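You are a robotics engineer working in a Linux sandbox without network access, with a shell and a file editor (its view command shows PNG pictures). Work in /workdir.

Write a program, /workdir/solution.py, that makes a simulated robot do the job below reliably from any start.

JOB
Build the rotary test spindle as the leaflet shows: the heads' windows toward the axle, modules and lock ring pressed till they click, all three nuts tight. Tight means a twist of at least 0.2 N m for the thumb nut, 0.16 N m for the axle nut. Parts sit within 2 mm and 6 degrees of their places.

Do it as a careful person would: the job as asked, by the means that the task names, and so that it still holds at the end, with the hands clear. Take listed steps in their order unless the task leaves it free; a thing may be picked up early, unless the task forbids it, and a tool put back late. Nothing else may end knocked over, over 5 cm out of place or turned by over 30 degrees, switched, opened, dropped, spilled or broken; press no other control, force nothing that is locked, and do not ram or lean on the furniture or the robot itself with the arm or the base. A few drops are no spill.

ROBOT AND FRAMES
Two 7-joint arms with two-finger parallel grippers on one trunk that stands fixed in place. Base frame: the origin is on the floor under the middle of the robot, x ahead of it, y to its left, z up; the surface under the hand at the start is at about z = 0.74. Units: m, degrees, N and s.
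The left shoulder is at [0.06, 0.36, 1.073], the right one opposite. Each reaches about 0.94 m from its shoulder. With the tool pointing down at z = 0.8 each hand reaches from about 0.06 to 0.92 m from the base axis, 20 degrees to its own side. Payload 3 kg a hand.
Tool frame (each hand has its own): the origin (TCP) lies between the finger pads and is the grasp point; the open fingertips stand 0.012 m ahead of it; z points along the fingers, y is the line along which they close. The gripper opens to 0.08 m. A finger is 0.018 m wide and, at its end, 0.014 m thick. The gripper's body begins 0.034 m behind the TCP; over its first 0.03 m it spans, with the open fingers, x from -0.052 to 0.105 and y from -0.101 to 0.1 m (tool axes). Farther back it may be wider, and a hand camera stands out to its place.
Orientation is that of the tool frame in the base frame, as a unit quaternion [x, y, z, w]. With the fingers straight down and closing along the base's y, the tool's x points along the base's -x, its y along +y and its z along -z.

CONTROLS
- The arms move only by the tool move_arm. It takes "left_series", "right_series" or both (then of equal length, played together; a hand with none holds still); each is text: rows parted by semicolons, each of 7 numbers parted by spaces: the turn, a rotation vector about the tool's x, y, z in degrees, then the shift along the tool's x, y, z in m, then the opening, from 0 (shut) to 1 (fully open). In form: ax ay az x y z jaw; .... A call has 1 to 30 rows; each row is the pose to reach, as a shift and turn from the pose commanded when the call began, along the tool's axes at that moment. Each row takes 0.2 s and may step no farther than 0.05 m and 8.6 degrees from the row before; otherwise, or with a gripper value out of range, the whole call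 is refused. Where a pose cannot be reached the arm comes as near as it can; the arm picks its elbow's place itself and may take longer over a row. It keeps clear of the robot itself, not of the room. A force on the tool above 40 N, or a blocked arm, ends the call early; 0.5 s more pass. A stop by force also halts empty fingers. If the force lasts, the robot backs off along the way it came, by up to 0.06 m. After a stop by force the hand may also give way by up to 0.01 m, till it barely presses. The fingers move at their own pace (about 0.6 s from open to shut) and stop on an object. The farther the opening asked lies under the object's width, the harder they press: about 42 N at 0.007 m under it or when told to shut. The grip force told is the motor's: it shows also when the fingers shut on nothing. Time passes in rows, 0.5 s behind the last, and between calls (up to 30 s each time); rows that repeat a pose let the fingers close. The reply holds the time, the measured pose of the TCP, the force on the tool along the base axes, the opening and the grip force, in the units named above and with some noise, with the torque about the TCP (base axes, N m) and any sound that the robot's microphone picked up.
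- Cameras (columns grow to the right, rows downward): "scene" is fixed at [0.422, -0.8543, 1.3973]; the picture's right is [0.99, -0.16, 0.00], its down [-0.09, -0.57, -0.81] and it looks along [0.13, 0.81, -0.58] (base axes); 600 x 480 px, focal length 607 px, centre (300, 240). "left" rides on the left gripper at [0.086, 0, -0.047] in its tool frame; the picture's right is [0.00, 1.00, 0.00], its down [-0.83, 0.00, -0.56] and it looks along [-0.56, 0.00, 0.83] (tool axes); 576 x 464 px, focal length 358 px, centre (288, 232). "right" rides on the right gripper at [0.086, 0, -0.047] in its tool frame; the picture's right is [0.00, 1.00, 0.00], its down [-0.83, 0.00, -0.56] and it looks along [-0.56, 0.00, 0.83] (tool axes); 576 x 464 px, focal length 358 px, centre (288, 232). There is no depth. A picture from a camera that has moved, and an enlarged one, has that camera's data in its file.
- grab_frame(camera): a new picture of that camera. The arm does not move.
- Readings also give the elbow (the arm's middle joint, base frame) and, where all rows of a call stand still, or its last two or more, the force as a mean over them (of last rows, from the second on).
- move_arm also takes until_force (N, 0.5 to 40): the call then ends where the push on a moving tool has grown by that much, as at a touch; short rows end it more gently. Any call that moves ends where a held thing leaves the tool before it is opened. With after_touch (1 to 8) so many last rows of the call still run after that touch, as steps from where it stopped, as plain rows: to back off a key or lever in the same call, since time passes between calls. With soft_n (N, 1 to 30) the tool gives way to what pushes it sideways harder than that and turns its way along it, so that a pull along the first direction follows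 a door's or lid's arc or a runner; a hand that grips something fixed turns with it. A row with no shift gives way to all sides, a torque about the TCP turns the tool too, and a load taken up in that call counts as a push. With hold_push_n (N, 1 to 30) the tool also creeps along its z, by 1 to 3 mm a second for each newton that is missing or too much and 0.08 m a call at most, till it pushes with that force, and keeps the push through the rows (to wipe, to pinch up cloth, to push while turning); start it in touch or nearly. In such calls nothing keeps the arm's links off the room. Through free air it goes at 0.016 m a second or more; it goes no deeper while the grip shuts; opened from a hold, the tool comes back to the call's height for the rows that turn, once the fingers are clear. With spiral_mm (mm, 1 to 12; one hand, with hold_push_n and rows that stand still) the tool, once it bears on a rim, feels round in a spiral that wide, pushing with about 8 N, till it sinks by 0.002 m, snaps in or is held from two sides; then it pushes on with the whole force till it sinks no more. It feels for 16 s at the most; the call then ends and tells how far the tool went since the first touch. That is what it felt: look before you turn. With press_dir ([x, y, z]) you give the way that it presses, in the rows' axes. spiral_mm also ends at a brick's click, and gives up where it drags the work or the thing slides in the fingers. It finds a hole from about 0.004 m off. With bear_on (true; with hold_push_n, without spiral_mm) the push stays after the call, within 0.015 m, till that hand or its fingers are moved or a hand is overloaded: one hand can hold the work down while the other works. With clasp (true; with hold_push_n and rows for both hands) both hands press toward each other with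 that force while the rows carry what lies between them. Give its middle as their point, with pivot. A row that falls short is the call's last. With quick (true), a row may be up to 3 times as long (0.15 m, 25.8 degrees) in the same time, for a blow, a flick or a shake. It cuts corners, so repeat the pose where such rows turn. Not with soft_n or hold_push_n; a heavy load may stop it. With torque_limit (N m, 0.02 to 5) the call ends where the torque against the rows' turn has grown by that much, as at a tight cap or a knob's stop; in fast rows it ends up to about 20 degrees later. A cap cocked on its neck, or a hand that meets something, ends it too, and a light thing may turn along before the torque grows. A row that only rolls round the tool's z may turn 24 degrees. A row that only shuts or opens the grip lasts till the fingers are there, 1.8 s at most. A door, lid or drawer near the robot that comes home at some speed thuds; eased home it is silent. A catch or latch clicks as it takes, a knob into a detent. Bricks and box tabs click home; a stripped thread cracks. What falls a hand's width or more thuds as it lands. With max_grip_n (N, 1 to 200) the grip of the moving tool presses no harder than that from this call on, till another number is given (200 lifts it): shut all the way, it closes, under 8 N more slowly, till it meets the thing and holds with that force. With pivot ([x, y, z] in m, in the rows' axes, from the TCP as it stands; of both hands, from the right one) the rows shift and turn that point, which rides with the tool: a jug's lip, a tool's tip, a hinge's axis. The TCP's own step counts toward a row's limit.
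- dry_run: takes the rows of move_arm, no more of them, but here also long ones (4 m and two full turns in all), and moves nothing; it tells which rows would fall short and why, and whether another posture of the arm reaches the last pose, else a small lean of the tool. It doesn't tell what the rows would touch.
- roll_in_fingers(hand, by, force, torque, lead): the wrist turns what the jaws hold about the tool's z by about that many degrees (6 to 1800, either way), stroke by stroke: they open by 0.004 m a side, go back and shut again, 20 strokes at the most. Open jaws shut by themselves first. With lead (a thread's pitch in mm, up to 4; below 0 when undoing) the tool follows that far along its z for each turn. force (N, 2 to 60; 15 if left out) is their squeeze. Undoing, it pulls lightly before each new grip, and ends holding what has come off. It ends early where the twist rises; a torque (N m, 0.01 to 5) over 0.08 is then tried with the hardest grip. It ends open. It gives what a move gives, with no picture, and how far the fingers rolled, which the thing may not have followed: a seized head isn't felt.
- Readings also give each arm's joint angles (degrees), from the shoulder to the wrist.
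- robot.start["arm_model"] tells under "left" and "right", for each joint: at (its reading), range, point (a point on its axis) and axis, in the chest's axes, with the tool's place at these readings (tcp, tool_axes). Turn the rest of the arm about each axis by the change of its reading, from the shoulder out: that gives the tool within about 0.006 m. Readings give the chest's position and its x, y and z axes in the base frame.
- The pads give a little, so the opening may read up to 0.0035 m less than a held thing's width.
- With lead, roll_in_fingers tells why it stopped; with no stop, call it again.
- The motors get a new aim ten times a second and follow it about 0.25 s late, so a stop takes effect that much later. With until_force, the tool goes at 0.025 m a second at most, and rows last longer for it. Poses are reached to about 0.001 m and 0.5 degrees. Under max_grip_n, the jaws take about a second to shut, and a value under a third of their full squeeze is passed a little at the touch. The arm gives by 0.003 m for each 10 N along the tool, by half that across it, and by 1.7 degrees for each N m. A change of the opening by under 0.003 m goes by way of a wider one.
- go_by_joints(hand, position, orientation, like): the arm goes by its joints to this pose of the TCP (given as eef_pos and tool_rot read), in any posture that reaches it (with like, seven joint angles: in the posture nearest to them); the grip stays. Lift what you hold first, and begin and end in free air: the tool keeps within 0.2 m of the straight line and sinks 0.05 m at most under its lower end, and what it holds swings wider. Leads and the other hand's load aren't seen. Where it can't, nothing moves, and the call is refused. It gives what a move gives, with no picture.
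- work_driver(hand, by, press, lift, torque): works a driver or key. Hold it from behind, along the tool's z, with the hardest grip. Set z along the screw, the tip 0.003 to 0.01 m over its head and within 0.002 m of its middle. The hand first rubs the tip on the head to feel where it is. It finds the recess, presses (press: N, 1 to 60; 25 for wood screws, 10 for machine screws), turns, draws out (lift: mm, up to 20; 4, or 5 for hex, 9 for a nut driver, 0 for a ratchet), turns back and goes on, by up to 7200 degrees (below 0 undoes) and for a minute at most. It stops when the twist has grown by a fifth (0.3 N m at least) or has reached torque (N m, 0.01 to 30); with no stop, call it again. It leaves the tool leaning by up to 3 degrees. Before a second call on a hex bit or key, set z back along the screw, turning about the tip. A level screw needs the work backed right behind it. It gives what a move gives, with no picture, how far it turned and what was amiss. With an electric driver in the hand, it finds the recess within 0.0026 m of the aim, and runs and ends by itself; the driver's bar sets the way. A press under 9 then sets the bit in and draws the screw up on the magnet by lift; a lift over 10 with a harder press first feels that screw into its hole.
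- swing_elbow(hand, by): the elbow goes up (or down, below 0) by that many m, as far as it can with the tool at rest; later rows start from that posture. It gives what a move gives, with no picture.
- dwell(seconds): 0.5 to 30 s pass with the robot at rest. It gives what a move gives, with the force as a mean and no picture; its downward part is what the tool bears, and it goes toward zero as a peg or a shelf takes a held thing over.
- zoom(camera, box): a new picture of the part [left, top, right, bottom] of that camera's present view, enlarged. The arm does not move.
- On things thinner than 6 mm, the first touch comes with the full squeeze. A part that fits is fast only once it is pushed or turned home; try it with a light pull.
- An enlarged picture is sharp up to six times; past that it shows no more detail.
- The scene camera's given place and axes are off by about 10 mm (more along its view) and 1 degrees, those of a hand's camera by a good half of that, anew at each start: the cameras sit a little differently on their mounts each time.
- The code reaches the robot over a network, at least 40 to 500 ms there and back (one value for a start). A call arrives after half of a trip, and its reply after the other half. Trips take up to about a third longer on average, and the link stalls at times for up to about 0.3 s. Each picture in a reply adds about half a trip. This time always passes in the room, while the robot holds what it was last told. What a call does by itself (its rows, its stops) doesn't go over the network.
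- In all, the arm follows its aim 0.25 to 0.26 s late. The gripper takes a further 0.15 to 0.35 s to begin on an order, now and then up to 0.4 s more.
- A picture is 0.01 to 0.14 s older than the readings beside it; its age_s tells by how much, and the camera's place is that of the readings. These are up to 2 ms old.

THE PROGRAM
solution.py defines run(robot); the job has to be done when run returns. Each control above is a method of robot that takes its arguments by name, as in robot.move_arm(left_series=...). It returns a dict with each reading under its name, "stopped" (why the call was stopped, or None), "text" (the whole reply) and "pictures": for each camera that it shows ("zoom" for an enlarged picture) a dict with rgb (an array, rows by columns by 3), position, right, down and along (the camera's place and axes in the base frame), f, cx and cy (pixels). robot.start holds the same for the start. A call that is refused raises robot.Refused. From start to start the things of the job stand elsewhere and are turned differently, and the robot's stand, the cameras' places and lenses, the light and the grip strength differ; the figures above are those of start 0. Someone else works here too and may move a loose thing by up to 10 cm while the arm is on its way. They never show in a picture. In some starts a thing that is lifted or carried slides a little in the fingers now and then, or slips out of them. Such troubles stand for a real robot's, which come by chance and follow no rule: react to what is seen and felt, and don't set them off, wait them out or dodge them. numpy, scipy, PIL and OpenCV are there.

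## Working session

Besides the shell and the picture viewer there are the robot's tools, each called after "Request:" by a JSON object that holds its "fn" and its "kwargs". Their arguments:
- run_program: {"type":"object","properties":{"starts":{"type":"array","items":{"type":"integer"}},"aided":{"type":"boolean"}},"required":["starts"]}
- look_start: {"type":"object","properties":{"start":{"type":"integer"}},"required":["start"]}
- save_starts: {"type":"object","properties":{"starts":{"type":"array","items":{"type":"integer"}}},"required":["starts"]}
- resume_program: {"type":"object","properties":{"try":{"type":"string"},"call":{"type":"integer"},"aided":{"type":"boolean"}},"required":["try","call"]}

Start 0 reads:
clock: 0.0
left_eef_pos: [0.4462, 0.2592, 1.0664]
left_tool_rot: [0.0, 1.0, 0.0, 0.0]
left_force: [-0.6, -0.2, 0.4]
left_ft_torque: [0.02, -0.01, 0.0]
left_gripper_width: 0.08
left_grasp_force: 0.1
left_joint angles: [6.0, -26.0, 8.1, 145.6, 4.1, 60.2, 11.3]
left_elbow: [-0.0066, 0.3572, 1.3927]
right_eef_pos: [0.6144, -0.1829, 1.0201]
right_tool_rot: [0.0, 1.0, 0.0, 0.0]
right_force: [1.2, 0.5, 1.6]
right_ft_torque: [0.01, -0.01, 0.0]
right_gripper_width: 0.0799
right_grasp_force: 0.0
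right_joint angles: [13.3, 8.7, 4.5, 115.2, -0.8, 56.1, 18.3]
right_elbow: [0.185, -0.3239, 1.3708]
chest position: [-0.0, 0.0001, 1.073]
chest axes: [[1.0, 0.0, 0.0], [0.0, 1.0, 0.0], [0.0, 0.0, 1.0]]
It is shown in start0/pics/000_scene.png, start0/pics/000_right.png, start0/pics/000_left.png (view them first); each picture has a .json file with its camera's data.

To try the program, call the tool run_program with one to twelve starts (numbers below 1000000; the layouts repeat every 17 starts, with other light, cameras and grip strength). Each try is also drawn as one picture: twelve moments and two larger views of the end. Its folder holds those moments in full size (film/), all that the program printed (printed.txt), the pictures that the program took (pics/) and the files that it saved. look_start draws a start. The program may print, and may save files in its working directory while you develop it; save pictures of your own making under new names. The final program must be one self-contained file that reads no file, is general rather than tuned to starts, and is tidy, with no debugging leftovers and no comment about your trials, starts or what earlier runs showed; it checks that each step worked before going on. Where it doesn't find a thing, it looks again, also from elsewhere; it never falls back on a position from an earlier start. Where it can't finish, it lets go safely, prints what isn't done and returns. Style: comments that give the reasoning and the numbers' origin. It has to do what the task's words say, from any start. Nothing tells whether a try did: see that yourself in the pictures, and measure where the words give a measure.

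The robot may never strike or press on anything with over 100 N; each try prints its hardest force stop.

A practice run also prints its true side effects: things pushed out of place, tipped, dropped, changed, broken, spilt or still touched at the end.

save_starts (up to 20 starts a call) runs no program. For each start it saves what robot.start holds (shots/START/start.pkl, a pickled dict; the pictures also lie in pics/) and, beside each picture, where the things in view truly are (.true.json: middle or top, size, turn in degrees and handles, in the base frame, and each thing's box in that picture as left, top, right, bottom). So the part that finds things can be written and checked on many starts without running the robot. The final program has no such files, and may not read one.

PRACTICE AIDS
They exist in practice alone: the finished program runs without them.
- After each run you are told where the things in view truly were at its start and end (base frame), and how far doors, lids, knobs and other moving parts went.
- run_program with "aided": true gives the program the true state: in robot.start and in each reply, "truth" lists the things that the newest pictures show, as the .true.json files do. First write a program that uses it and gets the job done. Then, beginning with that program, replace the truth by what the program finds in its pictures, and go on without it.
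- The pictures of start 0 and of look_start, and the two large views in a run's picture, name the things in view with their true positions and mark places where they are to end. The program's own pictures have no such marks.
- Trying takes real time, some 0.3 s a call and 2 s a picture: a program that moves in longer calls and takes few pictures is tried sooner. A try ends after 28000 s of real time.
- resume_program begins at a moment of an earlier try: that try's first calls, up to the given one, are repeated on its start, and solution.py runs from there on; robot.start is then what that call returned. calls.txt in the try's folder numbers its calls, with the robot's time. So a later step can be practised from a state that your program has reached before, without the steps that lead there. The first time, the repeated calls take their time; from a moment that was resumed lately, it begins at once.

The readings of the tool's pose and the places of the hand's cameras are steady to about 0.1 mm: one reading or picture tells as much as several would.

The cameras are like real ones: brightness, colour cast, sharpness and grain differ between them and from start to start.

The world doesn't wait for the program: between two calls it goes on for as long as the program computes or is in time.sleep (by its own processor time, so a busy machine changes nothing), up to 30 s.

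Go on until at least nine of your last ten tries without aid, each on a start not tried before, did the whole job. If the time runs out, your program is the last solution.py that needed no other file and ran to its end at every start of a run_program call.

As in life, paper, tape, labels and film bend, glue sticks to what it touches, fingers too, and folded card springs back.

```bash
cd /workdir; ls -laR . | head -50; cat start0/pics/*.json; nproc; free -g; python3 -c "import cv2, scipy, numpy; print(cv2.__version__, scipy.__version__, numpy.__version__)"
```

```text
.:
total 16
drwxr-xr-x  4 agent agent 4096 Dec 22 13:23 .
drwxr-xr-x 22 root  root  4096 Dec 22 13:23 ..
drwxr-xr-x  2 agent agent 4096 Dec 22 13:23 pics
drwxr-xr-x  3 agent agent 4096 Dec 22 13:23 start0

./pics:
total 8
drwxr-xr-x 2 agent agent 4096 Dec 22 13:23 .
drwxr-xr-x 4 agent agent 4096 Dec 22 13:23 ..

./start0:
total 12
drwxr-xr-x 3 agent agent 4096 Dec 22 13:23 .
drwxr-xr-x 4 agent agent 4096 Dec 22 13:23 ..
drwxr-xr-x 2 agent agent 4096 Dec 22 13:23 pics

./start0/pics:
total 1072
drwxr-xr-x 2 agent agent   4096 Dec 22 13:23 .
drwxr-xr-x 3 agent agent   4096 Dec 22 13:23 ..
-rw-r--r-- 1 agent agent    195 Jan  1  1970 000_left.json
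-rw-r--r-- 1 agent agent 316108 Jan  1  1970 000_left.png
-rw-r--r-- 1 agent agent    194 Jan  1  1970 000_right.json
-rw-r--r-- 1 agent agent 344749 Jan  1  1970 000_right.png
-rw-r--r-- 1 agent agent    195 Jan  1  1970 000_scene.json
-rw-r--r-- 1 agent agent 405883 Jan  1  1970 000_scene.png
{"position": [0.3591, 0.2597, 1.1135], "right": [-0.0001, 1.0, 0.0011], "down": [0.8267, -0.0005, 0.5626], "along": [0.5626, 0.001, -0.8267], "f": 358.3, "cx": 288.0, "cy": 232.0, "age_s": 0.041}{"position": [0.5287, -0.182, 1.0672], "right": [0.0004, 1.0, 0.001], "down": [0.8268, -0.0008, 0.5627], "along": [0.5627, 0.0006, -0.8268], "f": 358.3, "cx": 288.0, "cy": 232.0, "age_s": 0.031}{"position": [0.422, -0.8543, 1.3973], "right": [0.9879, -0.1553, 0.0], "down": [-0.09, -0.5726, -0.8149], "along": [0.1265, 0.805, -0.5797], "f": 607.4, "cx": 300.0, "cy": 240.0, "age_s": 0.044}2
               total        used        free      shared  buff/cache   available
Mem:               3           0           3           0           0           3
Swap:              0           0           0
4.12.0 1.16.1 2.3.5
```

View /workdir/start0/pics/000_scene.png

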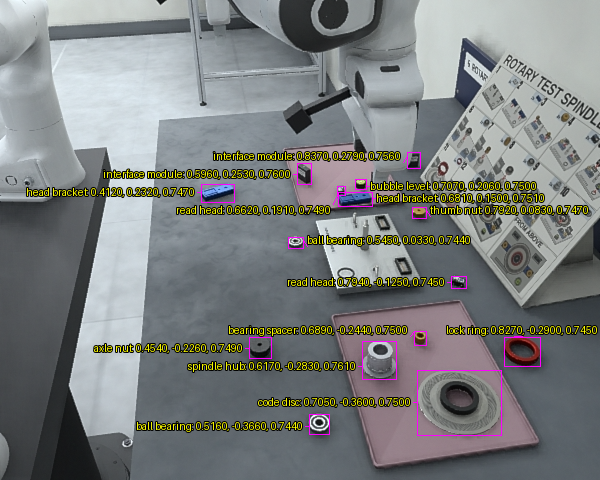

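View /workdir/start0/pics/000_right.png

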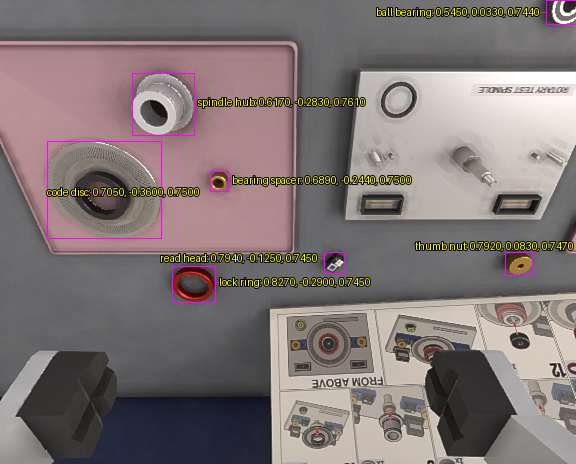

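View /workdir/start0/pics/000_left.png

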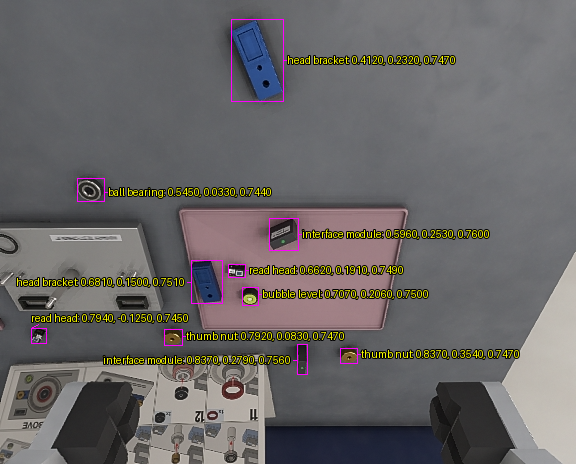

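Request:
{"fn": "save_starts", "kwargs": {"starts": [0,1,2,3,4,5,6,7,8,9,10,11,12,13,14,15,16]}}

```text
shots/0: start.pkl, pics/000_scene.true.json, pics/000_right.true.json, pics/000_left.true.json
shots/1: start.pkl, pics/000_scene.true.json, pics/000_right.true.json, pics/000_left.true.json
shots/2: start.pkl, pics/000_scene.true.json, pics/000_right.true.json, pics/000_left.true.json
shots/3: start.pkl, pics/000_scene.true.json, pics/000_right.true.json, pics/000_left.true.json
shots/4: start.pkl, pics/000_scene.true.json, pics/000_right.true.json, pics/000_left.true.json
shots/5: start.pkl, pics/000_scene.true.json, pics/000_right.true.json, pics/000_left.true.json
shots/6: start.pkl, pics/000_scene.true.json, pics/000_right.true.json, pics/000_left.true.json
shots/7: start.pkl, pics/000_scene.true.json, pics/000_right.true.json, pics/000_left.true.json
shots/8: start.pkl, pics/000_scene.true.json, pics/000_right.true.json, pics/000_left.true.json
shots/9: start.pkl, pics/000_scene.true.json, pics/000_right.true.json, pics/000_left.true.json
shots/10: start.pkl, pics/000_scene.true.json, pics/000_right.true.json, pics/000_left.true.json
shots/11: start.pkl, pics/000_scene.true.json, pics/000_right.true.json, pics/000_left.true.json
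shots/12: start.pkl, pics/000_scene.true.json, pics/000_right.true.json, pics/000_left.true.json
shots/13: start.pkl, pics/000_scene.true.json, pics/000_right.true.json, pics/000_left.true.json
shots/14: start.pkl, pics/000_scene.true.json, pics/000_right.true.json, pics/000_left.true.json
shots/15: start.pkl, pics/000_scene.true.json, pics/000_right.true.json, pics/000_left.true.json
shots/16: start.pkl, pics/000_scene.true.json, pics/000_right.true.json, pics/000_left.true.json
```

```bash
cd /workdir; ls shots shots/0 shots/0/*; cat shots/0/pics/*scene*.true.json; python3 -c "
import pickle
d=pickle.load(open('shots/0/start.pkl','rb'))
for k,v in d.items():
    if k!='pictures': print(k,':',v)
"; pip list 2>/dev/null; which gcc g++ cc
```

```text
shots/0/start.pkl

shots:
0
1
10
11
12
13
14
15
16
2
3
4
5
6
7
8
9

shots/0:
pics
start.pkl

shots/0/pics:
000_left.json
000_left.png
000_left.true.json
000_right.json
000_right.png
000_right.true.json
000_scene.json
000_scene.png
000_scene.true.json
{"time_s": 0.0, "things": [{"name": "head bracket", "centre": [0.412, 0.232, 0.747], "size": [0.063, 0.024, 0.014], "yaw": 21.0, "tilt": 0, "foot_top_z": [0.74, 0.754], "box": [201, 184, 234, 202]}, {"name": "read head", "centre": [0.662, 0.191, 0.749], "size": [0.021, 0.013, 0.01], "yaw": -97.0, "tilt": 0, "foot_top_z": [0.744, 0.754], "box": [337, 186, 345, 195]}, {"name": "ball bearing", "centre": [0.516, -0.366, 0.744], "size": [0.026, 0.026, 0.008], "yaw": -91.0, "tilt": 0, "foot_top_z": [0.74, 0.748], "box": [309, 414, 329, 434]}, {"name": "head bracket", "centre": [0.681, 0.15, 0.751], "size": [0.063, 0.024, 0.014], "yaw": 7.0, "tilt": 0, "foot_top_z": [0.744, 0.758], "box": [338, 192, 372, 206]}, {"name": "read head", "centre": [0.794, -0.125, 0.745], "size": [0.021, 0.013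, 0.01], "yaw": 145.0, "tilt": 0, "foot_top_z": [0.74, 0.75], "box": [451, 276, 466, 288]}, {"name": "ball bearing", "centre": [0.545, 0.033, 0.744], "size": [0.026, 0.026, 0.008], "yaw": -45.0, "tilt": 0, "foot_top_z": [0.74, 0.748], "box": [288, 237, 303, 248]}, {"name": "bubble level", "centre": [0.707, 0.206, 0.75], "size": [0.022, 0.022, 0.012], "yaw": -179.0, "tilt": 0, "foot_top_z": [0.744, 0.756], "box": [355, 179, 366, 189]}, {"name": "bearing spacer", "centre": [0.689, -0.244, 0.75], "size": [0.016, 0.016, 0.012], "yaw": 21.0, "tilt": 0, "foot_top_z": [0.744, 0.756], "box": [414, 331, 426, 345]}, {"name": "spindle hub", "centre": [0.617, -0.283, 0.761], "size": [0.048, 0.048, 0.034], "yaw": -90.0, "tilt": 0, "foot_top_z": [0.744, 0.778], "box": [362, 341, 396, 379]}, {"name": "code disc", "centre": [0.705, -0.36, 0.75], "size": [0.108, 0.108, 0.012], "yaw": -90.0, "tilt": 0, "foot_top_z": [0.744, 0.756], "box": [417, 370, 501, 435]}, {"name": "thumb nut", "centre": [0.792, 0.083, 0.747], "size": [0.025, 0.025, 0.014], "yaw": 0.0, "tilt": 0, "foot_top_z": [0.74, 0.754], "box": [412, 207, 426, 218]}, {"name": "interface module", "centre": [0.596, 0.253, 0.76], "size": [0.032, 0.012, 0.032], "yaw": -63.0, "tilt": 0, "foot_top_z": [0.744, 0.776], "box": [297, 163, 311, 184]}, {"name": "thumb nut", "centre": [0.837, 0.354, 0.747], "size": [0.025, 0.025, 0.014], "yaw": 75.0, "tilt": 0, "foot_top_z": [0.74, 0.754]}, {"name": "interface module", "centre": [0.837, 0.279, 0.756], "size": [0.032, 0.012, 0.032], "yaw": -4.0, "tilt": 0, "foot_top_z": [0.74, 0.772], "box": [407, 152, 420, 168]}, {"name": "lock ring", "centre": [0.827, -0.29, 0.745], "size": [0.048, 0.048, 0.011], "yaw": 12.0, "tilt": 0, "foot_top_z": [0.74, 0.751], "box": [504, 337, 540, 366]}, {"name": "axle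 nut", "centre": [0.454, -0.226, 0.749], "size": [0.03, 0.03, 0.018], "yaw": -35.0, "tilt": 0, "foot_top_z": [0.74, 0.758], "box": [249, 337, 271, 358]}]}stopped : None
text : clock: 0.0
left_eef_pos: [0.4462, 0.2592, 1.0664]
left_tool_rot: [0.0, 1.0, 0.0, 0.0]
left_force: [-0.6, -0.2, 0.4]
left_ft_torque: [0.02, -0.01, 0.0]
left_gripper_width: 0.08
left_grasp_force: 0.1
left_joint angles: [6.0, -26.0, 8.1, 145.6, 4.1, 60.2, 11.3]
left_elbow: [-0.0066, 0.3572, 1.3927]
right_eef_pos: [0.6144, -0.1829, 1.0201]
right_tool_rot: [0.0, 1.0, 0.0, 0.0]
right_force: [1.2, 0.5, 1.6]
right_ft_torque: [0.01, -0.01, 0.0]
right_gripper_width: 0.0799
right_grasp_force: 0.0
right_joint angles: [13.3, 8.7, 4.5, 115.2, -0.8, 56.1, 18.3]
right_elbow: [0.185, -0.3239, 1.3708]
chest position: [-0.0, 0.0001, 1.073]
chest axes: [[1.0, 0.0, 0.0], [0.0, 1.0, 0.0], [0.0, 0.0, 1.0]]
clock : 0.0
left_eef_pos : [0.4462, 0.2592, 1.0664]
left_tool_rot : [0.0, 1.0, 0.0, 0.0]
left_force : [-0.6, -0.2, 0.4]
left_ft_torque : [0.02, -0.01, 0.0]
left_gripper_width : 0.08
left_grasp_force : 0.1
left_joint angles : [6.0, -26.0, 8.1, 145.6, 4.1, 60.2, 11.3]
left_elbow : [-0.0066, 0.3572, 1.3927]
right_eef_pos : [0.6144, -0.1829, 1.0201]
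right_tool_rot : [0.0, 1.0, 0.0, 0.0]
right_force : [1.2, 0.5, 1.6]
right_ft_torque : [0.01, -0.01, 0.0]
right_gripper_width : 0.0799
right_grasp_force : 0.0
right_joint angles : [13.3, 8.7, 4.5, 115.2, -0.8, 56.1, 18.3]
right_elbow : [0.185, -0.3239, 1.3708]
chest position : [-0.0, 0.0001, 1.073]
chest axes : [[1.0, 0.0, 0.0], [0.0, 1.0, 0.0], [0.0, 0.0, 1.0]]
arm_model : {'left': {'at': [6.02, -25.98, 8.08, 145.62, 4.07, 60.21, 11.27], 'range': [[-164.0, 164.0], [-99.0, 99.0], [-164.0, 164.0], [6.0, 174.0], [-164.0, 164.0], [-33.0, 179.0], [-209.0, 119.0]], 'point': [[0.06, 0.36, 0.0], [0.06, 0.36, 0.0], [-0.0777, 0.3745, 0.2841], [-0.0059, 0.3553, 0.3198], [0.3599, 0.2764, 0.2005], [0.3599, 0.2764, 0.2005], [0.4462, 0.2592, 0.0935]], 'axis': [[0.0, 0.0, -1.0], [0.105, 0.9945, 0.0], [0.4357, -0.046, -0.8989], [0.2295, 0.9714, 0.0616], [-0.8511, 0.1696, 0.4969], [0.1955, 0.9807, 0.0], [0.0, 0.0, 1.0]], 'slides': [False, False, False, False, False, False, False], 'tcp': [0.4462, 0.2592, -0.0065], 'tool_axes': [[-1.0, 0.0, 0.0], [0.0, 1.0, 0.0], [0.0, 0.0, -1.0]]}, 'right': {'at': [13.35, 8.71, 4.54, 115.25, -0.83, 56.07, 18.31], 'range': [[-164.0, 164.0], [-99.0, 99.0], [-164.0, 164.0], [6.0, 174.0], [-164.0, 164.0], [-33.0, 179.0], [-209.0, 119.0]], 'point': [[0.06, -0.36, 0.0], [0.06, -0.36, 0.0], [0.1066, -0.349, 0.3124], [0.1842, -0.3238, 0.2999], [0.5308, -0.2105, 0.154], [0.5308, -0.2105, 0.154], [0.6143, -0.1828, 0.047]], 'axis': [[0.0, 0.0, 1.0], [-0.2308, 0.973, 0.0], [0.1474, 0.035, 0.9885], [-0.3063, 0.9519, 0.012], [0.7878, 0.2605, -0.5582], [-0.314, 0.9494, 0.0], [-0.0001, 0.0, -1.0]], 'slides': [False, False, False, False, False, False, False], 'tcp': [0.6143, -0.1829, -0.053], 'tool_axes': [[-1.0, 0.0002, 0.0001], [0.0002, 1.0, 0.0], [-0.0001, 0.0, -1.0]]}}which: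 no gcc in (/usr/local/sbin:/usr/local/bin:/usr/sbin:/usr/bin:/sbin:/bin)
which: no g++ in (/usr/local/sbin:/usr/local/bin:/usr/sbin:/usr/bin:/sbin:/bin)
which: no cc in (/usr/local/sbin:/usr/local/bin:/usr/sbin:/usr/bin:/sbin:/bin)
```

```bash
cd /workdir; python3 --version; python3 -m pip list 2>/dev/null; python3 -c "
import sys,os
import numpy
print(os.listdir(os.path.dirname(os.path.dirname(numpy.__file__))))"
mkdir -p v; cat > mont.py <<'E'
import sys,cv2,numpy as np
def mont(ims,cols,scale=1):
    ims=[cv2.imread(i) if isinstance(i,str) else i for i in ims]
    ims=[cv2.resize(i,None,fx=scale,fy=scale,interpolation=cv2.INTER_AREA if scale<1 else cv2.INTER_CUBIC) for i in ims]
    h=max(i.shape[0] for i in ims);w=max(i.shape[1] for i in ims)
    rows=(len(ims)+cols-1)//cols
    o=np.zeros((rows*h,cols*w,3),np.uint8)
    for k,i in enumerate(ims):
        o[k//cols*h:k//cols*h+i.shape[0],k%cols*w:k%cols*w+i.shape[1]]=i
    return o
if __name__=='__main__':
    cv2.imwrite(sys.argv[1],mont(sys.argv[4:],int(sys.argv[2]),float(sys.argv[3])))
E
python3 mont.py v/a.jpg 3 1 shots/{0,1,2,3,4,5,6,7,8}/pics/000_scene.png; python3 mont.py v/b.jpg 3 1 shots/{9,10,11,12,13,14,15,16}/pics/000_scene.png
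```

```text
Python 3.13.15
['numpy.libs', 'mujoco', 'glfw', 'absl', 'numpy', 'mujoco.libs', 'pyopengl-3.1.10.dist-info', 'scipy', 'scipy-1.16.1.dist-info', 'pillow-12.3.0.dist-info', 'fsspec-2024.12.0.dist-info', 'fsspec', 'numpy-2.3.5.dist-info', 'importlib_resources', 'absl_py-2.2.2.dist-info', 'etils', 'glfw-2.10.0.dist-info', 'OpenGL', 'zipp', 'mujoco-3.10.0.dist-info', '__pycache__', 'PIL', 'pillow.libs', 'etils-1.12.0.dist-info', 'typing_extensions-4.15.0.dist-info', 'typing_extensions.py', 'importlib_resources-6.4.4.dist-info', 'zipp-3.21.0.dist-info', 'scipy.libs']
```

View /workdir/v/a.jpg

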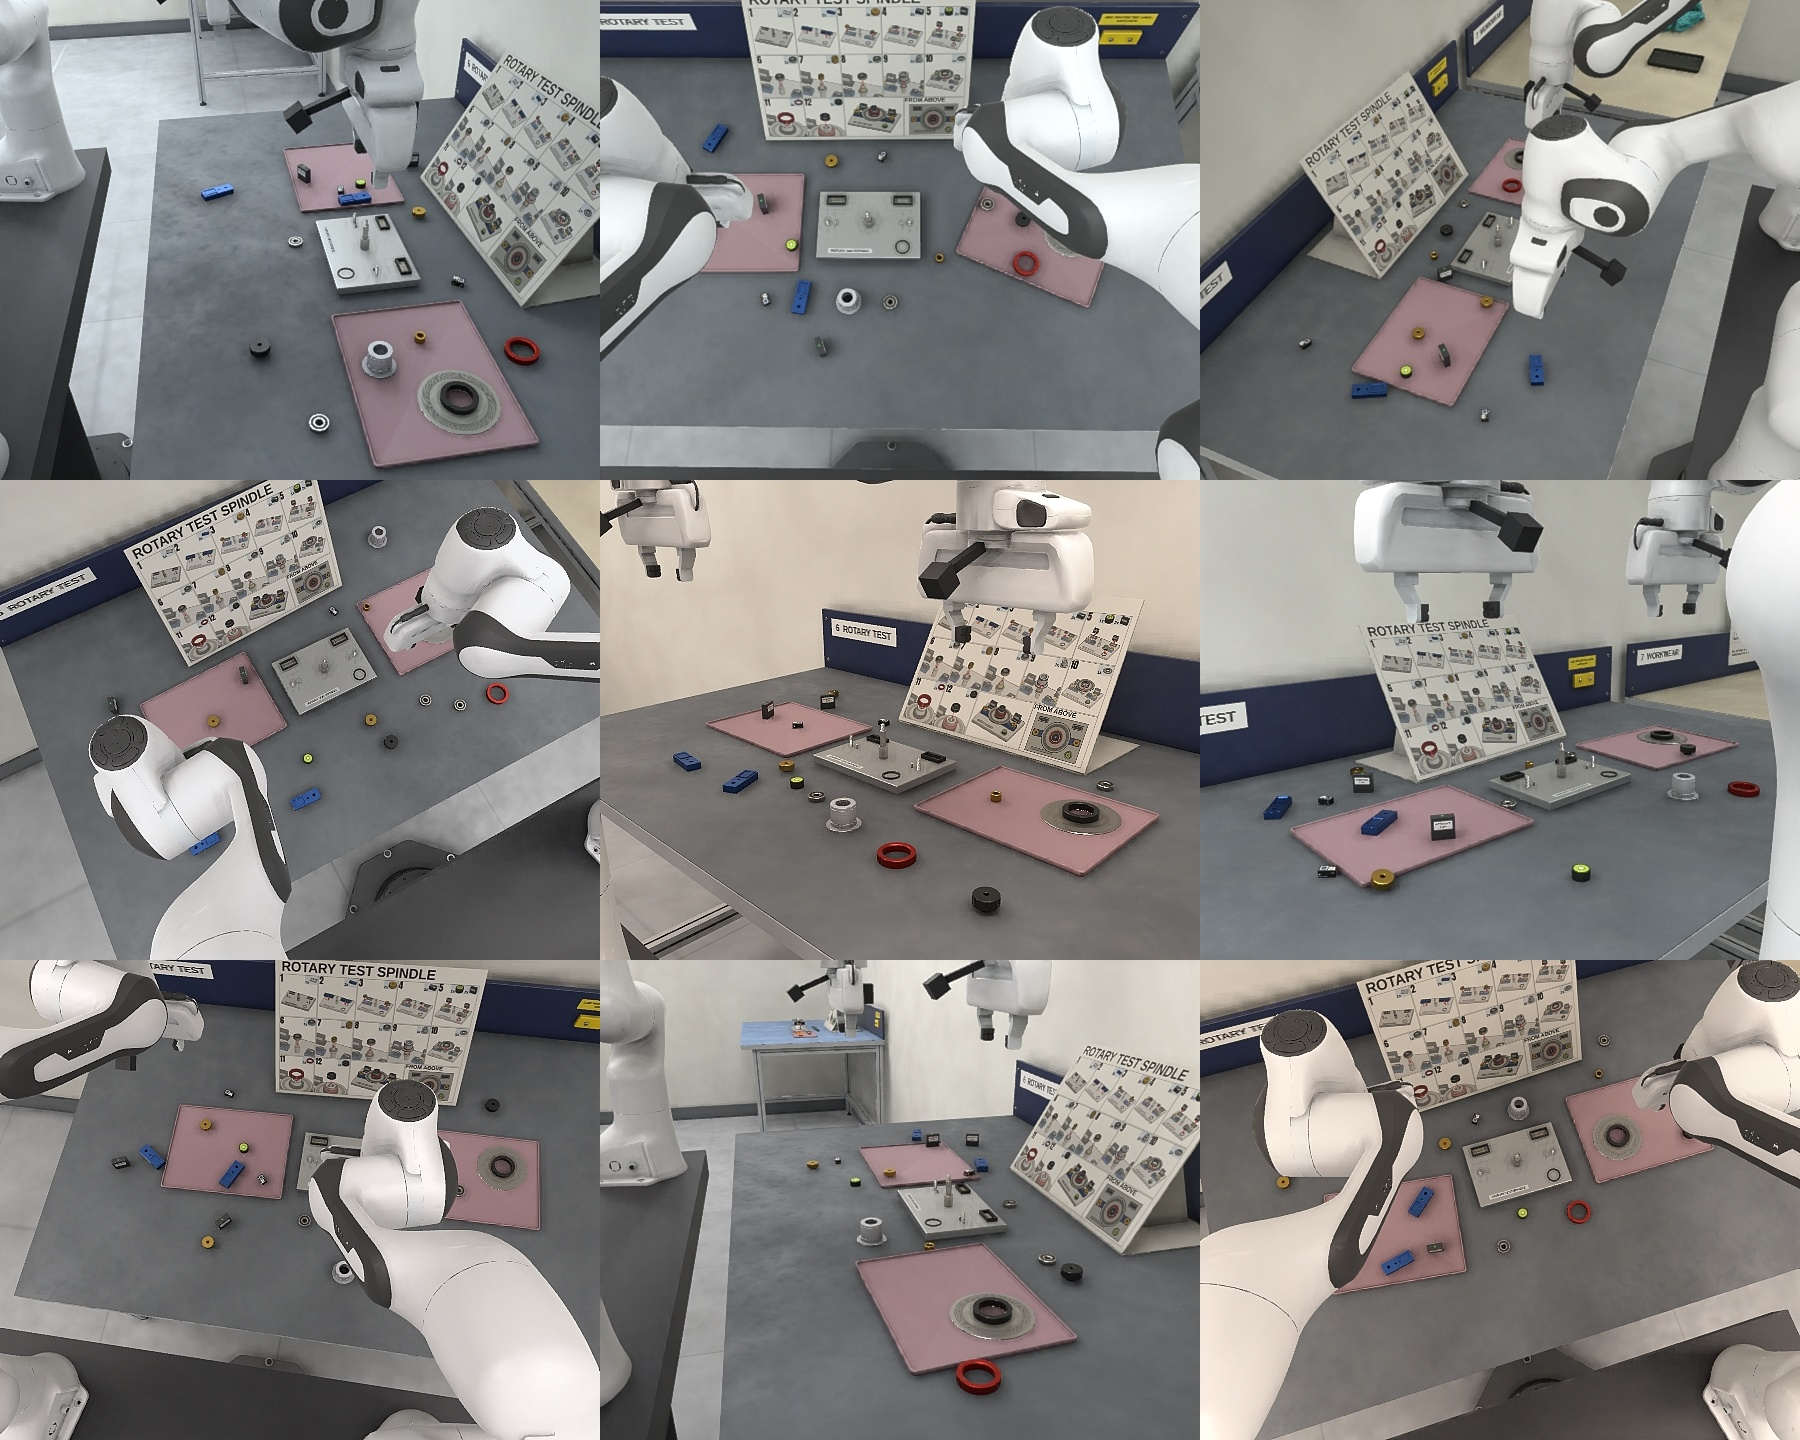

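View /workdir/v/b.jpg

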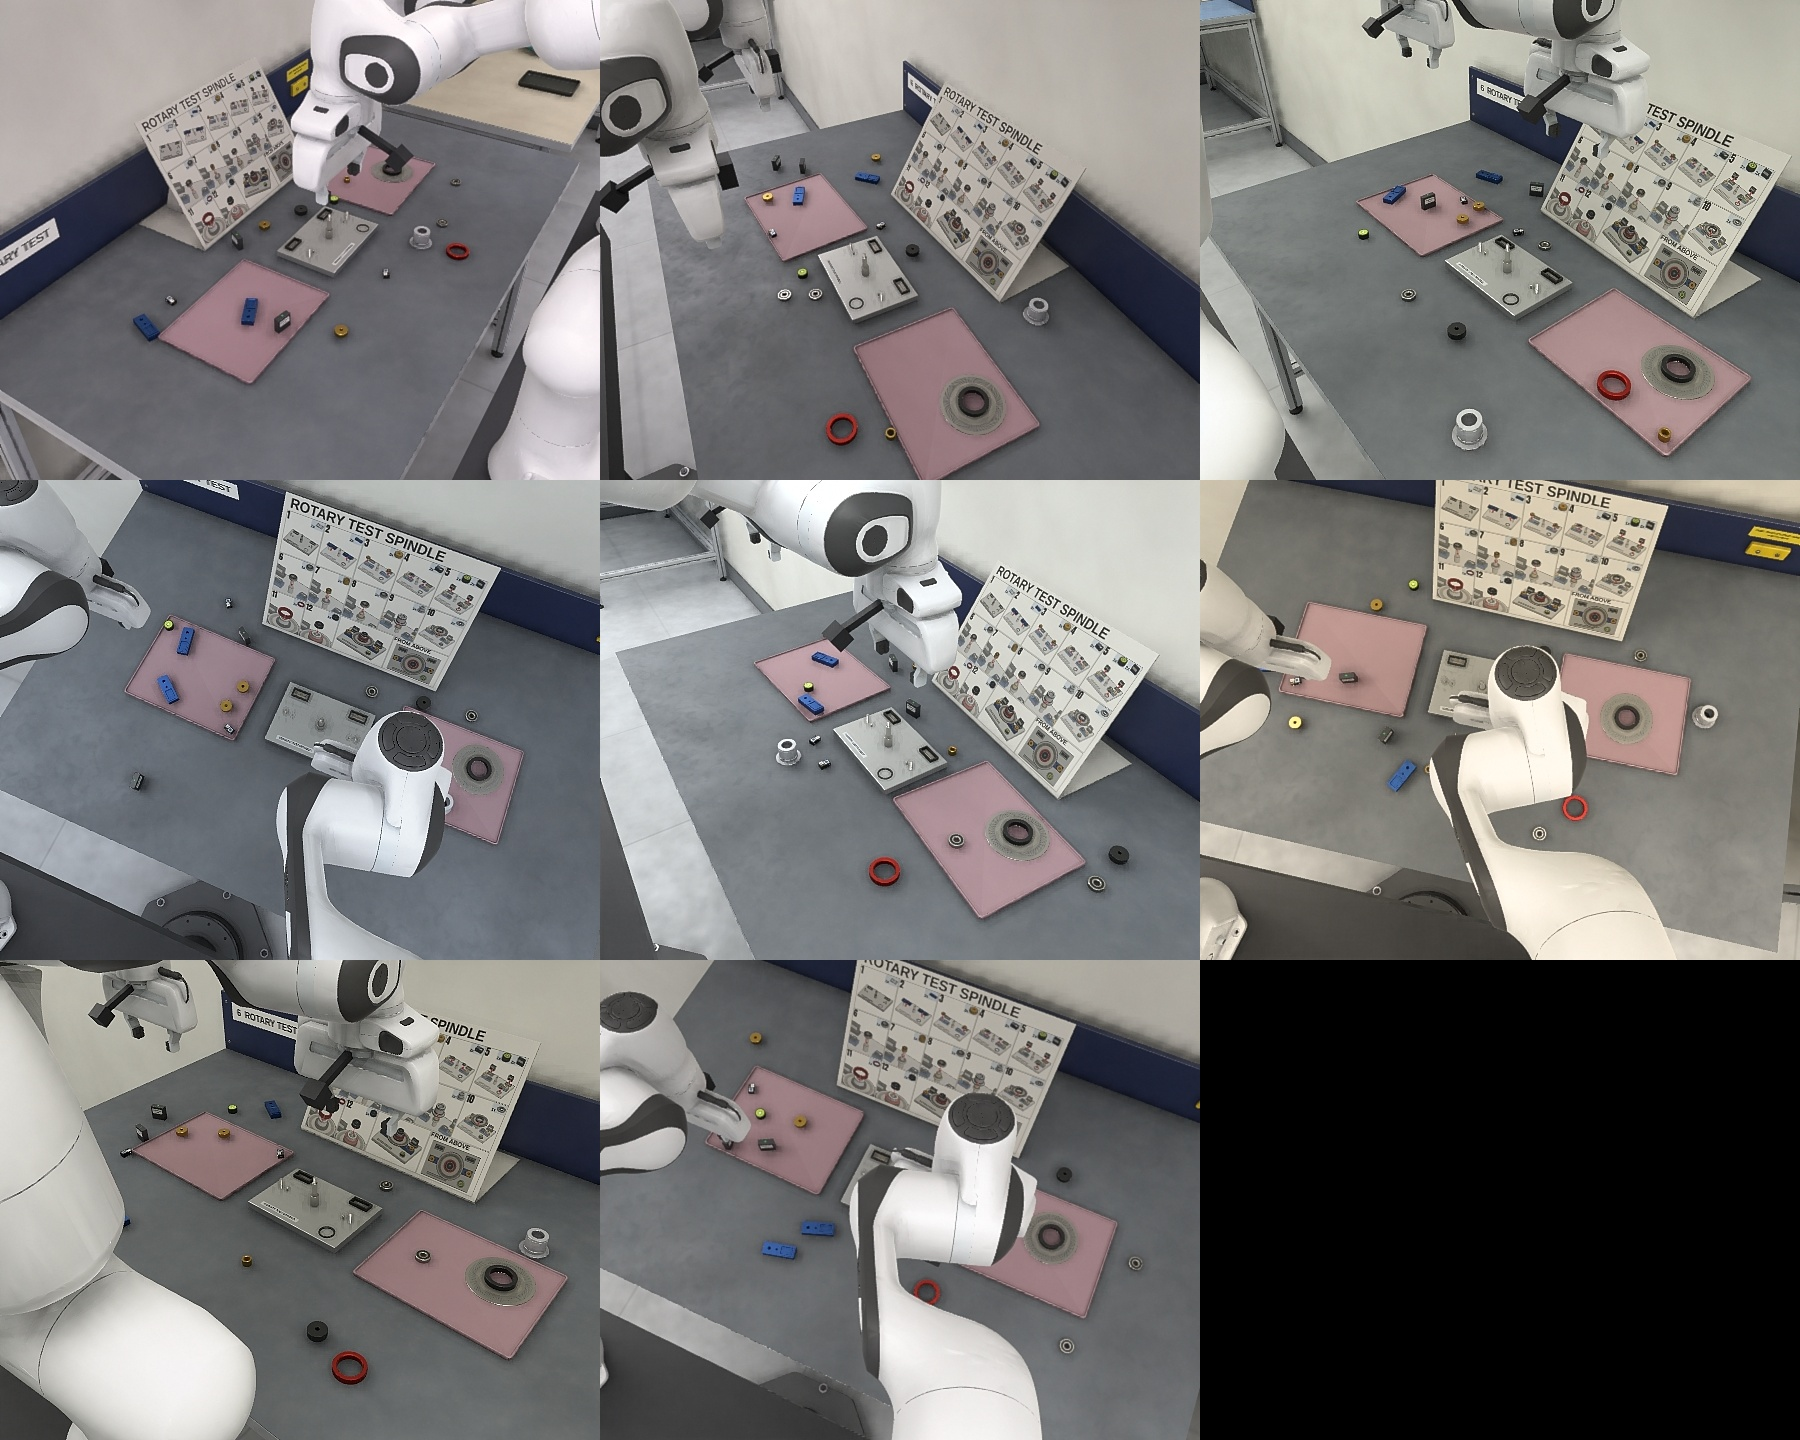

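```bash
cd /workdir; python3 - <<'E'
import json,glob,pickle,numpy as np
from collections import defaultdict
A=defaultdict(list)
for s in range(17):
    T={}
    for f in glob.glob(f'shots/{s}/pics/*.true.json'):
        for t in json.load(open(f))['things']:
            T[(t['name'],tuple(t['centre']))]=t
    d=pickle.load(open(f'shots/{s}/start.pkl','rb'))
    print(s,len(T),d['left_eef_pos'],d['left_tool_rot'],d['right_eef_pos'],d['right_tool_rot'],d['chest position'],[ (k,round(v['f'],1),v['rgb'].shape) for k,v in d['pictures'].items()], min(t['foot_top_z'][0] for t in T.values()))
    for t in T.values(): A[t['name']].append(t['centre']+[t['tilt']]+t['size']+[t['yaw']])
for k,v in A.items():
    v=np.array(v);print(k,len(v),v.min(0),v.max(0))
E
cat > solution.py <<'E'
import numpy as np, cv2
def run(robot):
    r=robot.grab_frame(camera='scene')
    for j,(t,b) in enumerate([(0,80),(70,150)]):
        for i in range(3):
            r=robot.zoom(camera='scene',box=[140+i*70,t,240+i*70,b])
    print(r['text'])
    print({k:(v if k!='rgb' else v.shape) for k,v in r['pictures']['zoom'].items()})
E
```

```text
0 16 [0.4462, 0.2592, 1.0664] [0.0, 1.0, 0.0, 0.0] [0.6144, -0.1829, 1.0201] [0.0, 1.0, 0.0, 0.0] [-0.0, 0.0001, 1.073] [('scene', 607.4, (480, 600, 3)), ('right', 358.3, (464, 576, 3)), ('left', 358.3, (464, 576, 3))] 0.74
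1 16 [0.4852, 0.2582, 1.0696] [0.0, 1.0, 0.0, 0.0] [0.6234, -0.2125, 1.012] [0.0, 1.0, 0.0, 0.0] [0.0001, -0.0002, 1.0729] [('scene', 571.1, (480, 600, 3)), ('right', 358.3, (464, 576, 3)), ('left', 358.3, (464, 576, 3))] 0.74
2 16 [0.4291, 0.3195, 1.0216] [0.0, 1.0, 0.0, 0.0] [0.6066, -0.1766, 0.996] [0.0, 1.0, 0.0, 0.0] [0.0001, 0.0001, 1.0731] [('scene', 659.4, (480, 600, 3)), ('right', 358.3, (464, 576, 3)), ('left', 358.3, (464, 576, 3))] 0.74
3 16 [0.5092, 0.4003, 0.986] [0.0, 1.0, 0.0, 0.0] [0.5448, -0.1168, 1.0133] [0.0, 1.0, 0.0, 0.0] [0.0001, -0.0001, 1.0731] [('scene', 505.2, (480, 600, 3)), ('right', 358.3, (464, 576, 3)), ('left', 358.3, (464, 576, 3))] 0.74
4 16 [0.4068, 0.0553, 1.07] [0.0, 1.0, 0.0, 0.0] [0.5162, -0.4457, 1.0193] [0.0, 1.0, 0.0, 0.0] [0.0001, -0.0001, 1.073] [('scene', 659.4, (480, 600, 3)), ('right', 358.3, (464, 576, 3)), ('left', 358.3, (464, 576, 3))] 0.74
5 16 [0.4457, 0.3649, 1.0495] [0.0, 1.0, 0.0, 0.0] [0.4797, -0.0729, 1.0355] [0.0, 1.0, 0.0, 0.0] [0.0, 0.0001, 1.0729] [('scene', 585.7, (480, 600, 3)), ('right', 358.3, (464, 576, 3)), ('left', 358.3, (464, 576, 3))] 0.737
6 16 [0.6651, 0.1967, 1.0576] [0.0, 1.0, 0.0, 0.0] [0.4706, -0.2328, 0.9885] [0.0, 1.0, 0.0, 0.0] [-0.0001, -0.0001, 1.073] [('scene', 533.2, (480, 600, 3)), ('right', 358.3, (464, 576, 3)), ('left', 358.3, (464, 576, 3))] 0.74
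7 16 [0.4748, 0.2226, 1.0426] [0.0, 1.0, 0.0, 0.0] [0.6314, -0.1599, 1.0669] [0.0, 1.0, 0.0, 0.0] [0.0, 0.0001, 1.0732] [('scene', 594.0, (480, 600, 3)), ('right', 358.3, (464, 576, 3)), ('left', 358.3, (464, 576, 3))] 0.74
8 16 [0.628, 0.1956, 1.0395] [0.0, 1.0, 0.0, 0.0] [0.5483, -0.3306, 1.0257] [0.0, 1.0, 0.0, 0.0] [-0.0001, 0.0, 1.0731] [('scene', 534.0, (480, 600, 3)), ('right', 358.3, (464, 576, 3)), ('left', 358.3, (464, 576, 3))] 0.74
9 16 [0.4497, 0.289, 1.0889] [0.0, 1.0, 0.0, 0.0] [0.6076, -0.1941, 1.0223] [0.0, 1.0, 0.0, 0.0] [-0.0002, 0.0, 1.073] [('scene', 659.4, (480, 600, 3)), ('right', 358.3, (464, 576, 3)), ('left', 358.3, (464, 576, 3))] 0.74
10 16 [0.5712, 0.3376, 1.0377] [0.0, 1.0, 0.0, 0.0] [0.4074, -0.0501, 1.0573] [0.0, 1.0, 0.0, 0.0] [0.0, 0.0, 1.0732] [('scene', 481.0, (480, 600, 3)), ('right', 358.3, (464, 576, 3)), ('left', 358.3, (464, 576, 3))] 0.74
11 16 [0.6613, 0.2125, 1.0638] [0.0, 1.0, 0.0, 0.0] [0.6469, -0.2256, 1.0456] [0.0, 1.0, 0.0, 0.0] [0.0001, 0.0, 1.0729] [('scene', 548.1, (480, 600, 3)), ('right', 358.3, (464, 576, 3)), ('left', 358.3, (464, 576, 3))] 0.74
12 16 [0.6208, 0.2715, 1.0394] [0.0, 1.0, 0.0, 0.0] [0.5343, -0.2469, 0.9854] [0.0, 1.0, 0.0, 0.0] [-0.0001, 0.0, 1.073] [('scene', 496.8, (480, 600, 3)), ('right', 358.3, (464, 576, 3)), ('left', 358.3, (464, 576, 3))] 0.74
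13 16 [0.5628, 0.1628, 1.0804] [0.0, 1.0, 0.0, 0.0] [0.5856, -0.2647, 1.0587] [-0.001, 1.0, 0.0, 0.0] [0.0001, 0.0001, 1.0729] [('scene', 558.2, (480, 600, 3)), ('right', 358.3, (464, 576, 3)), ('left', 358.3, (464, 576, 3))] 0.737
14 16 [0.4966, 0.2259, 1.0363] [0.0, 1.0, 0.0, 0.0] [0.4854, -0.1669, 0.9966] [0.0, 1.0, 0.0, 0.0] [0.0002, 0.0002, 1.0728] [('scene', 558.1, (480, 600, 3)), ('right', 358.3, (464, 576, 3)), ('left', 358.3, (464, 576, 3))] 0.74
15 16 [0.5351, 0.1763, 1.0185] [0.0, 1.0, 0.0, 0.0] [0.5226, -0.266, 1.0317] [0.0, 1.0, 0.0, 0.0] [0.0, 0.0, 1.0731] [('scene', 616.4, (480, 600, 3)), ('right', 358.3, (464, 576, 3)), ('left', 358.3, (464, 576, 3))] 0.74
16 16 [0.4905, 0.2364, 1.01] [0.0, 1.0, 0.0, 0.0] [0.508, -0.2053, 1.0536] [0.0, 1.0, 0.0, 0.0] [0.0001, 0.0001, 1.073] [('scene', 607.2, (480, 600, 3)), ('right', 358.3, (464, 576, 3)), ('left', 358.3, (464, 576, 3))] 0.74
head bracket 34 [ 3.65e-01 -1.10e-02  7.47e-01  0.00e+00  6.30e-02  2.40e-02  1.40e-02
 -1.56e+02] [8.35e-01 4.70e-01 7.51e-01 0.00e+00 6.30e-02 2.40e-02 1.40e-02 1.72e+02]
read head 34 [ 4.55e-01 -1.53e-01  7.45e-01  0.00e+00  2.10e-02  1.30e-02  1.00e-02
 -1.77e+02] [8.95e-01 4.64e-01 7.49e-01 0.00e+00 2.10e-02 1.30e-02 1.00e-02 1.73e+02]
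ball bearing 33 [ 3.49e-01 -5.54e-01  7.44e-01  0.00e+00  2.60e-02  2.60e-02  8.00e-03
 -1.79e+02] [8.41e-01 1.64e-01 7.48e-01 0.00e+00 2.60e-02 2.60e-02 8.00e-03 1.55e+02]
bubble level 17 [ 3.76e-01 -1.15e-01  7.46e-01  0.00e+00  2.20e-02  2.20e-02  1.20e-02
 -1.79e+02] [8.16e-01 3.67e-01 7.50e-01 0.00e+00 2.20e-02 2.20e-02 1.20e-02 1.54e+02]
bearing spacer 17 [ 4.26e-01 -5.18e-01  7.46e-01  0.00e+00  1.60e-02  1.60e-02  1.20e-02
 -1.74e+02] [7.80e-01 5.90e-02 7.50e-01 0.00e+00 1.60e-02 1.60e-02 1.20e-02 1.46e+02]
spindle hub 16 [ 3.50e-01 -5.28e-01  7.57e-01  0.00e+00  4.80e-02  4.80e-02  3.40e-02
 -1.71e+02] [9.15e-01 6.50e-02 7.61e-01 0.00e+00 4.80e-02 4.80e-02 3.40e-02 1.55e+02]
code disc 17 [ 5.62e-01 -5.10e-01  7.50e-01  0.00e+00  1.08e-01  1.08e-01  1.20e-02
 -1.14e+02] [ 7.36e-01 -2.63e-01  7.50e-01  0.00e+00  1.08e-01  1.08e-01  1.20e-02
  1.08e+02]
thumb nut 34 [ 3.96e-01 -1.50e-02  7.47e-01  0.00e+00  2.50e-02  2.50e-02  1.40e-02
 -1.70e+02] [8.92e-01 4.37e-01 7.51e-01 1.80e+01 2.50e-02 2.50e-02 1.40e-02 1.58e+02]
interface module 33 [ 3.68e-01 -4.90e-02  7.56e-01  0.00e+00  3.20e-02  1.20e-02  3.20e-02
 -1.77e+02] [8.63e-01 5.27e-01 7.60e-01 0.00e+00 3.20e-02 1.20e-02 3.20e-02 1.69e+02]
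lock ring 17 [ 3.57e-01 -4.63e-01  7.45e-01  0.00e+00  4.80e-02  4.80e-02  1.10e-02
 -1.66e+02] [ 8.27e-01 -8.10e-02  7.49e-01  0.00e+00  4.80e-02  4.80e-02  1.10e-02
  1.55e+02]
axle nut 17 [ 3.86e-01 -5.38e-01  7.49e-01  0.00e+00  3.00e-02  3.00e-02  1.80e-02
 -1.74e+02] [8.40e-01 5.40e-02 7.53e-01 0.00e+00 3.00e-02 3.00e-02 1.80e-02 1.75e+02]
spindle base 1 [ 6.60e-01 -2.00e-02  7.78e-01  0.00e+00  2.00e-01  1.40e-01  7.60e-02
 -9.00e+01] [ 6.60e-01 -2.00e-02  7.78e-01  0.00e+00  2.00e-01  1.40e-01  7.60e-02
 -9.00e+01]
kitting tray 2 [ 6.25e-01 -3.55e-01  7.44e-01  0.00e+00  2.70e-01  2.10e-01  8.00e-03
 -9.20e+01] [ 6.45e-01  2.11e-01  7.44e-01  0.00e+00  2.70e-01  2.10e-01  8.00e-03
 -9.00e+01]
```

Request:
{"fn": "run_program", "kwargs": {"starts": [1], "aided": true}}

```text
start 1: the program ran to its end; ended at 1 s after 7 calls; force stops 0; side effects: none; picture: runs/002_start1/film.png
truly, at the start (base frame, m): head bracket middle [0.463, 0.154, 0.747], turned 172.0 degrees; read head middle [0.458, 0.223, 0.745], turned 29.0 degrees; ball bearing middle [0.657, -0.205, 0.748], turned 83.0 degrees; head bracket middle [0.807, 0.361, 0.747], turned 155.0 degrees; read head middle [0.766, 0.008, 0.745], turned 159.0 degrees; ball bearing middle [0.455, -0.013, 0.744], turned 72.0 degrees; bubble level middle [0.566, 0.18, 0.75], turned -171.0 degrees; bearing spacer middle [0.543, -0.107, 0.746], turned -78.0 degrees; spindle hub middle [0.456, 0.065, 0.757], turned 135.0 degrees; code disc middle [0.602, -0.366, 0.75], turned -114.0 degrees; thumb nut middle [0.59, 0.351, 0.751], turned 18.0 degrees; interface module middle [0.65, 0.242, 0.76], turned 16.0 degrees; thumb nut middle [0.752, 0.113, 0.747], turned -60.0 degrees; interface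 module middle [0.368, 0.111, 0.756], turned -159.0 degrees; lock ring middle [0.532, -0.273, 0.749], turned -155.0 degrees; axle nut middle [0.622, -0.272, 0.753], turned 138.0 degrees
truly, at the end (base frame, m): head bracket middle [0.463, 0.154, 0.747], turned 172.0 degrees; read head middle [0.458, 0.223, 0.745], turned 29.0 degrees; ball bearing middle [0.657, -0.205, 0.748], turned 83.0 degrees; head bracket middle [0.807, 0.361, 0.747], turned 155.0 degrees; read head middle [0.766, 0.008, 0.745], turned 159.0 degrees; ball bearing middle [0.455, -0.013, 0.744], turned 72.0 degrees; bubble level middle [0.566, 0.18, 0.75], turned -171.0 degrees; bearing spacer middle [0.543, -0.107, 0.746], turned -78.0 degrees; spindle hub middle [0.456, 0.065, 0.757], turned 135.0 degrees; code disc middle [0.602, -0.366, 0.75], turned -114.0 degrees; thumb nut middle [0.59, 0.351, 0.751], turned 18.0 degrees; interface module middle [0.65, 0.242, 0.76], turned 16.0 degrees; thumb nut middle [0.752, 0.113, 0.747], turned -60.0 degrees; interface module middle [0.368, 0.111, 0.756], turned -159.0 degrees; lock ring middle [0.532, -0.273, 0.749], turned -155.0 degrees; axle nut middle [0.622, -0.272, 0.753], turned 138.0 degrees
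6.00 times; it has an f, cx and cy of its own
{'position': array([ 0.18  , -0.0328,  1.798 ]), 'right': array([ 0.0082, -1.    ,  0.    ]), 'down': array([-0.9303, -0.0076, -0.3668]), 'along': array([ 0.3668,  0.003 , -0.9303]), 'f': 3426.5, 'cx': 120.0, 'cy': 1020.0, 'age_s': 0.095, 'rgb': (480, 600, 3)}
```

```bash
cd /workdir; ls -R runs/002_start1; cat runs/002_start1/calls.txt; python3 mont.py v/a.jpg 3 1 runs/002_start1/pics/*zoom*.png
```

```text
runs/002_start1:
calls.txt
film
film.png
pics
printed.txt
solution.py

runs/002_start1/film:
00_0s.png
01_0s.png
02_0s.png
03_0s.png
04_0s.png
05_0s.png
06_0s.png
07_0s.png
08_0s.png
09_1s.png
10_1s.png
11_1s.png

runs/002_start1/pics:
000_left.json
000_left.png
000_right.json
000_right.png
000_scene.json
000_scene.png
001_scene.json
001_scene.png
002_zoom.json
002_zoom.png
003_zoom.json
003_zoom.png
004_zoom.json
004_zoom.png
005_zoom.json
005_zoom.png
006_zoom.json
006_zoom.png
007_zoom.json
007_zoom.png
1 0.1 s grab_frame
2 0.2 s zoom
3 0.4 s zoom
4 0.5 s zoom
5 0.7 s zoom
6 0.8 s zoom
7 1.0 s zoom
```

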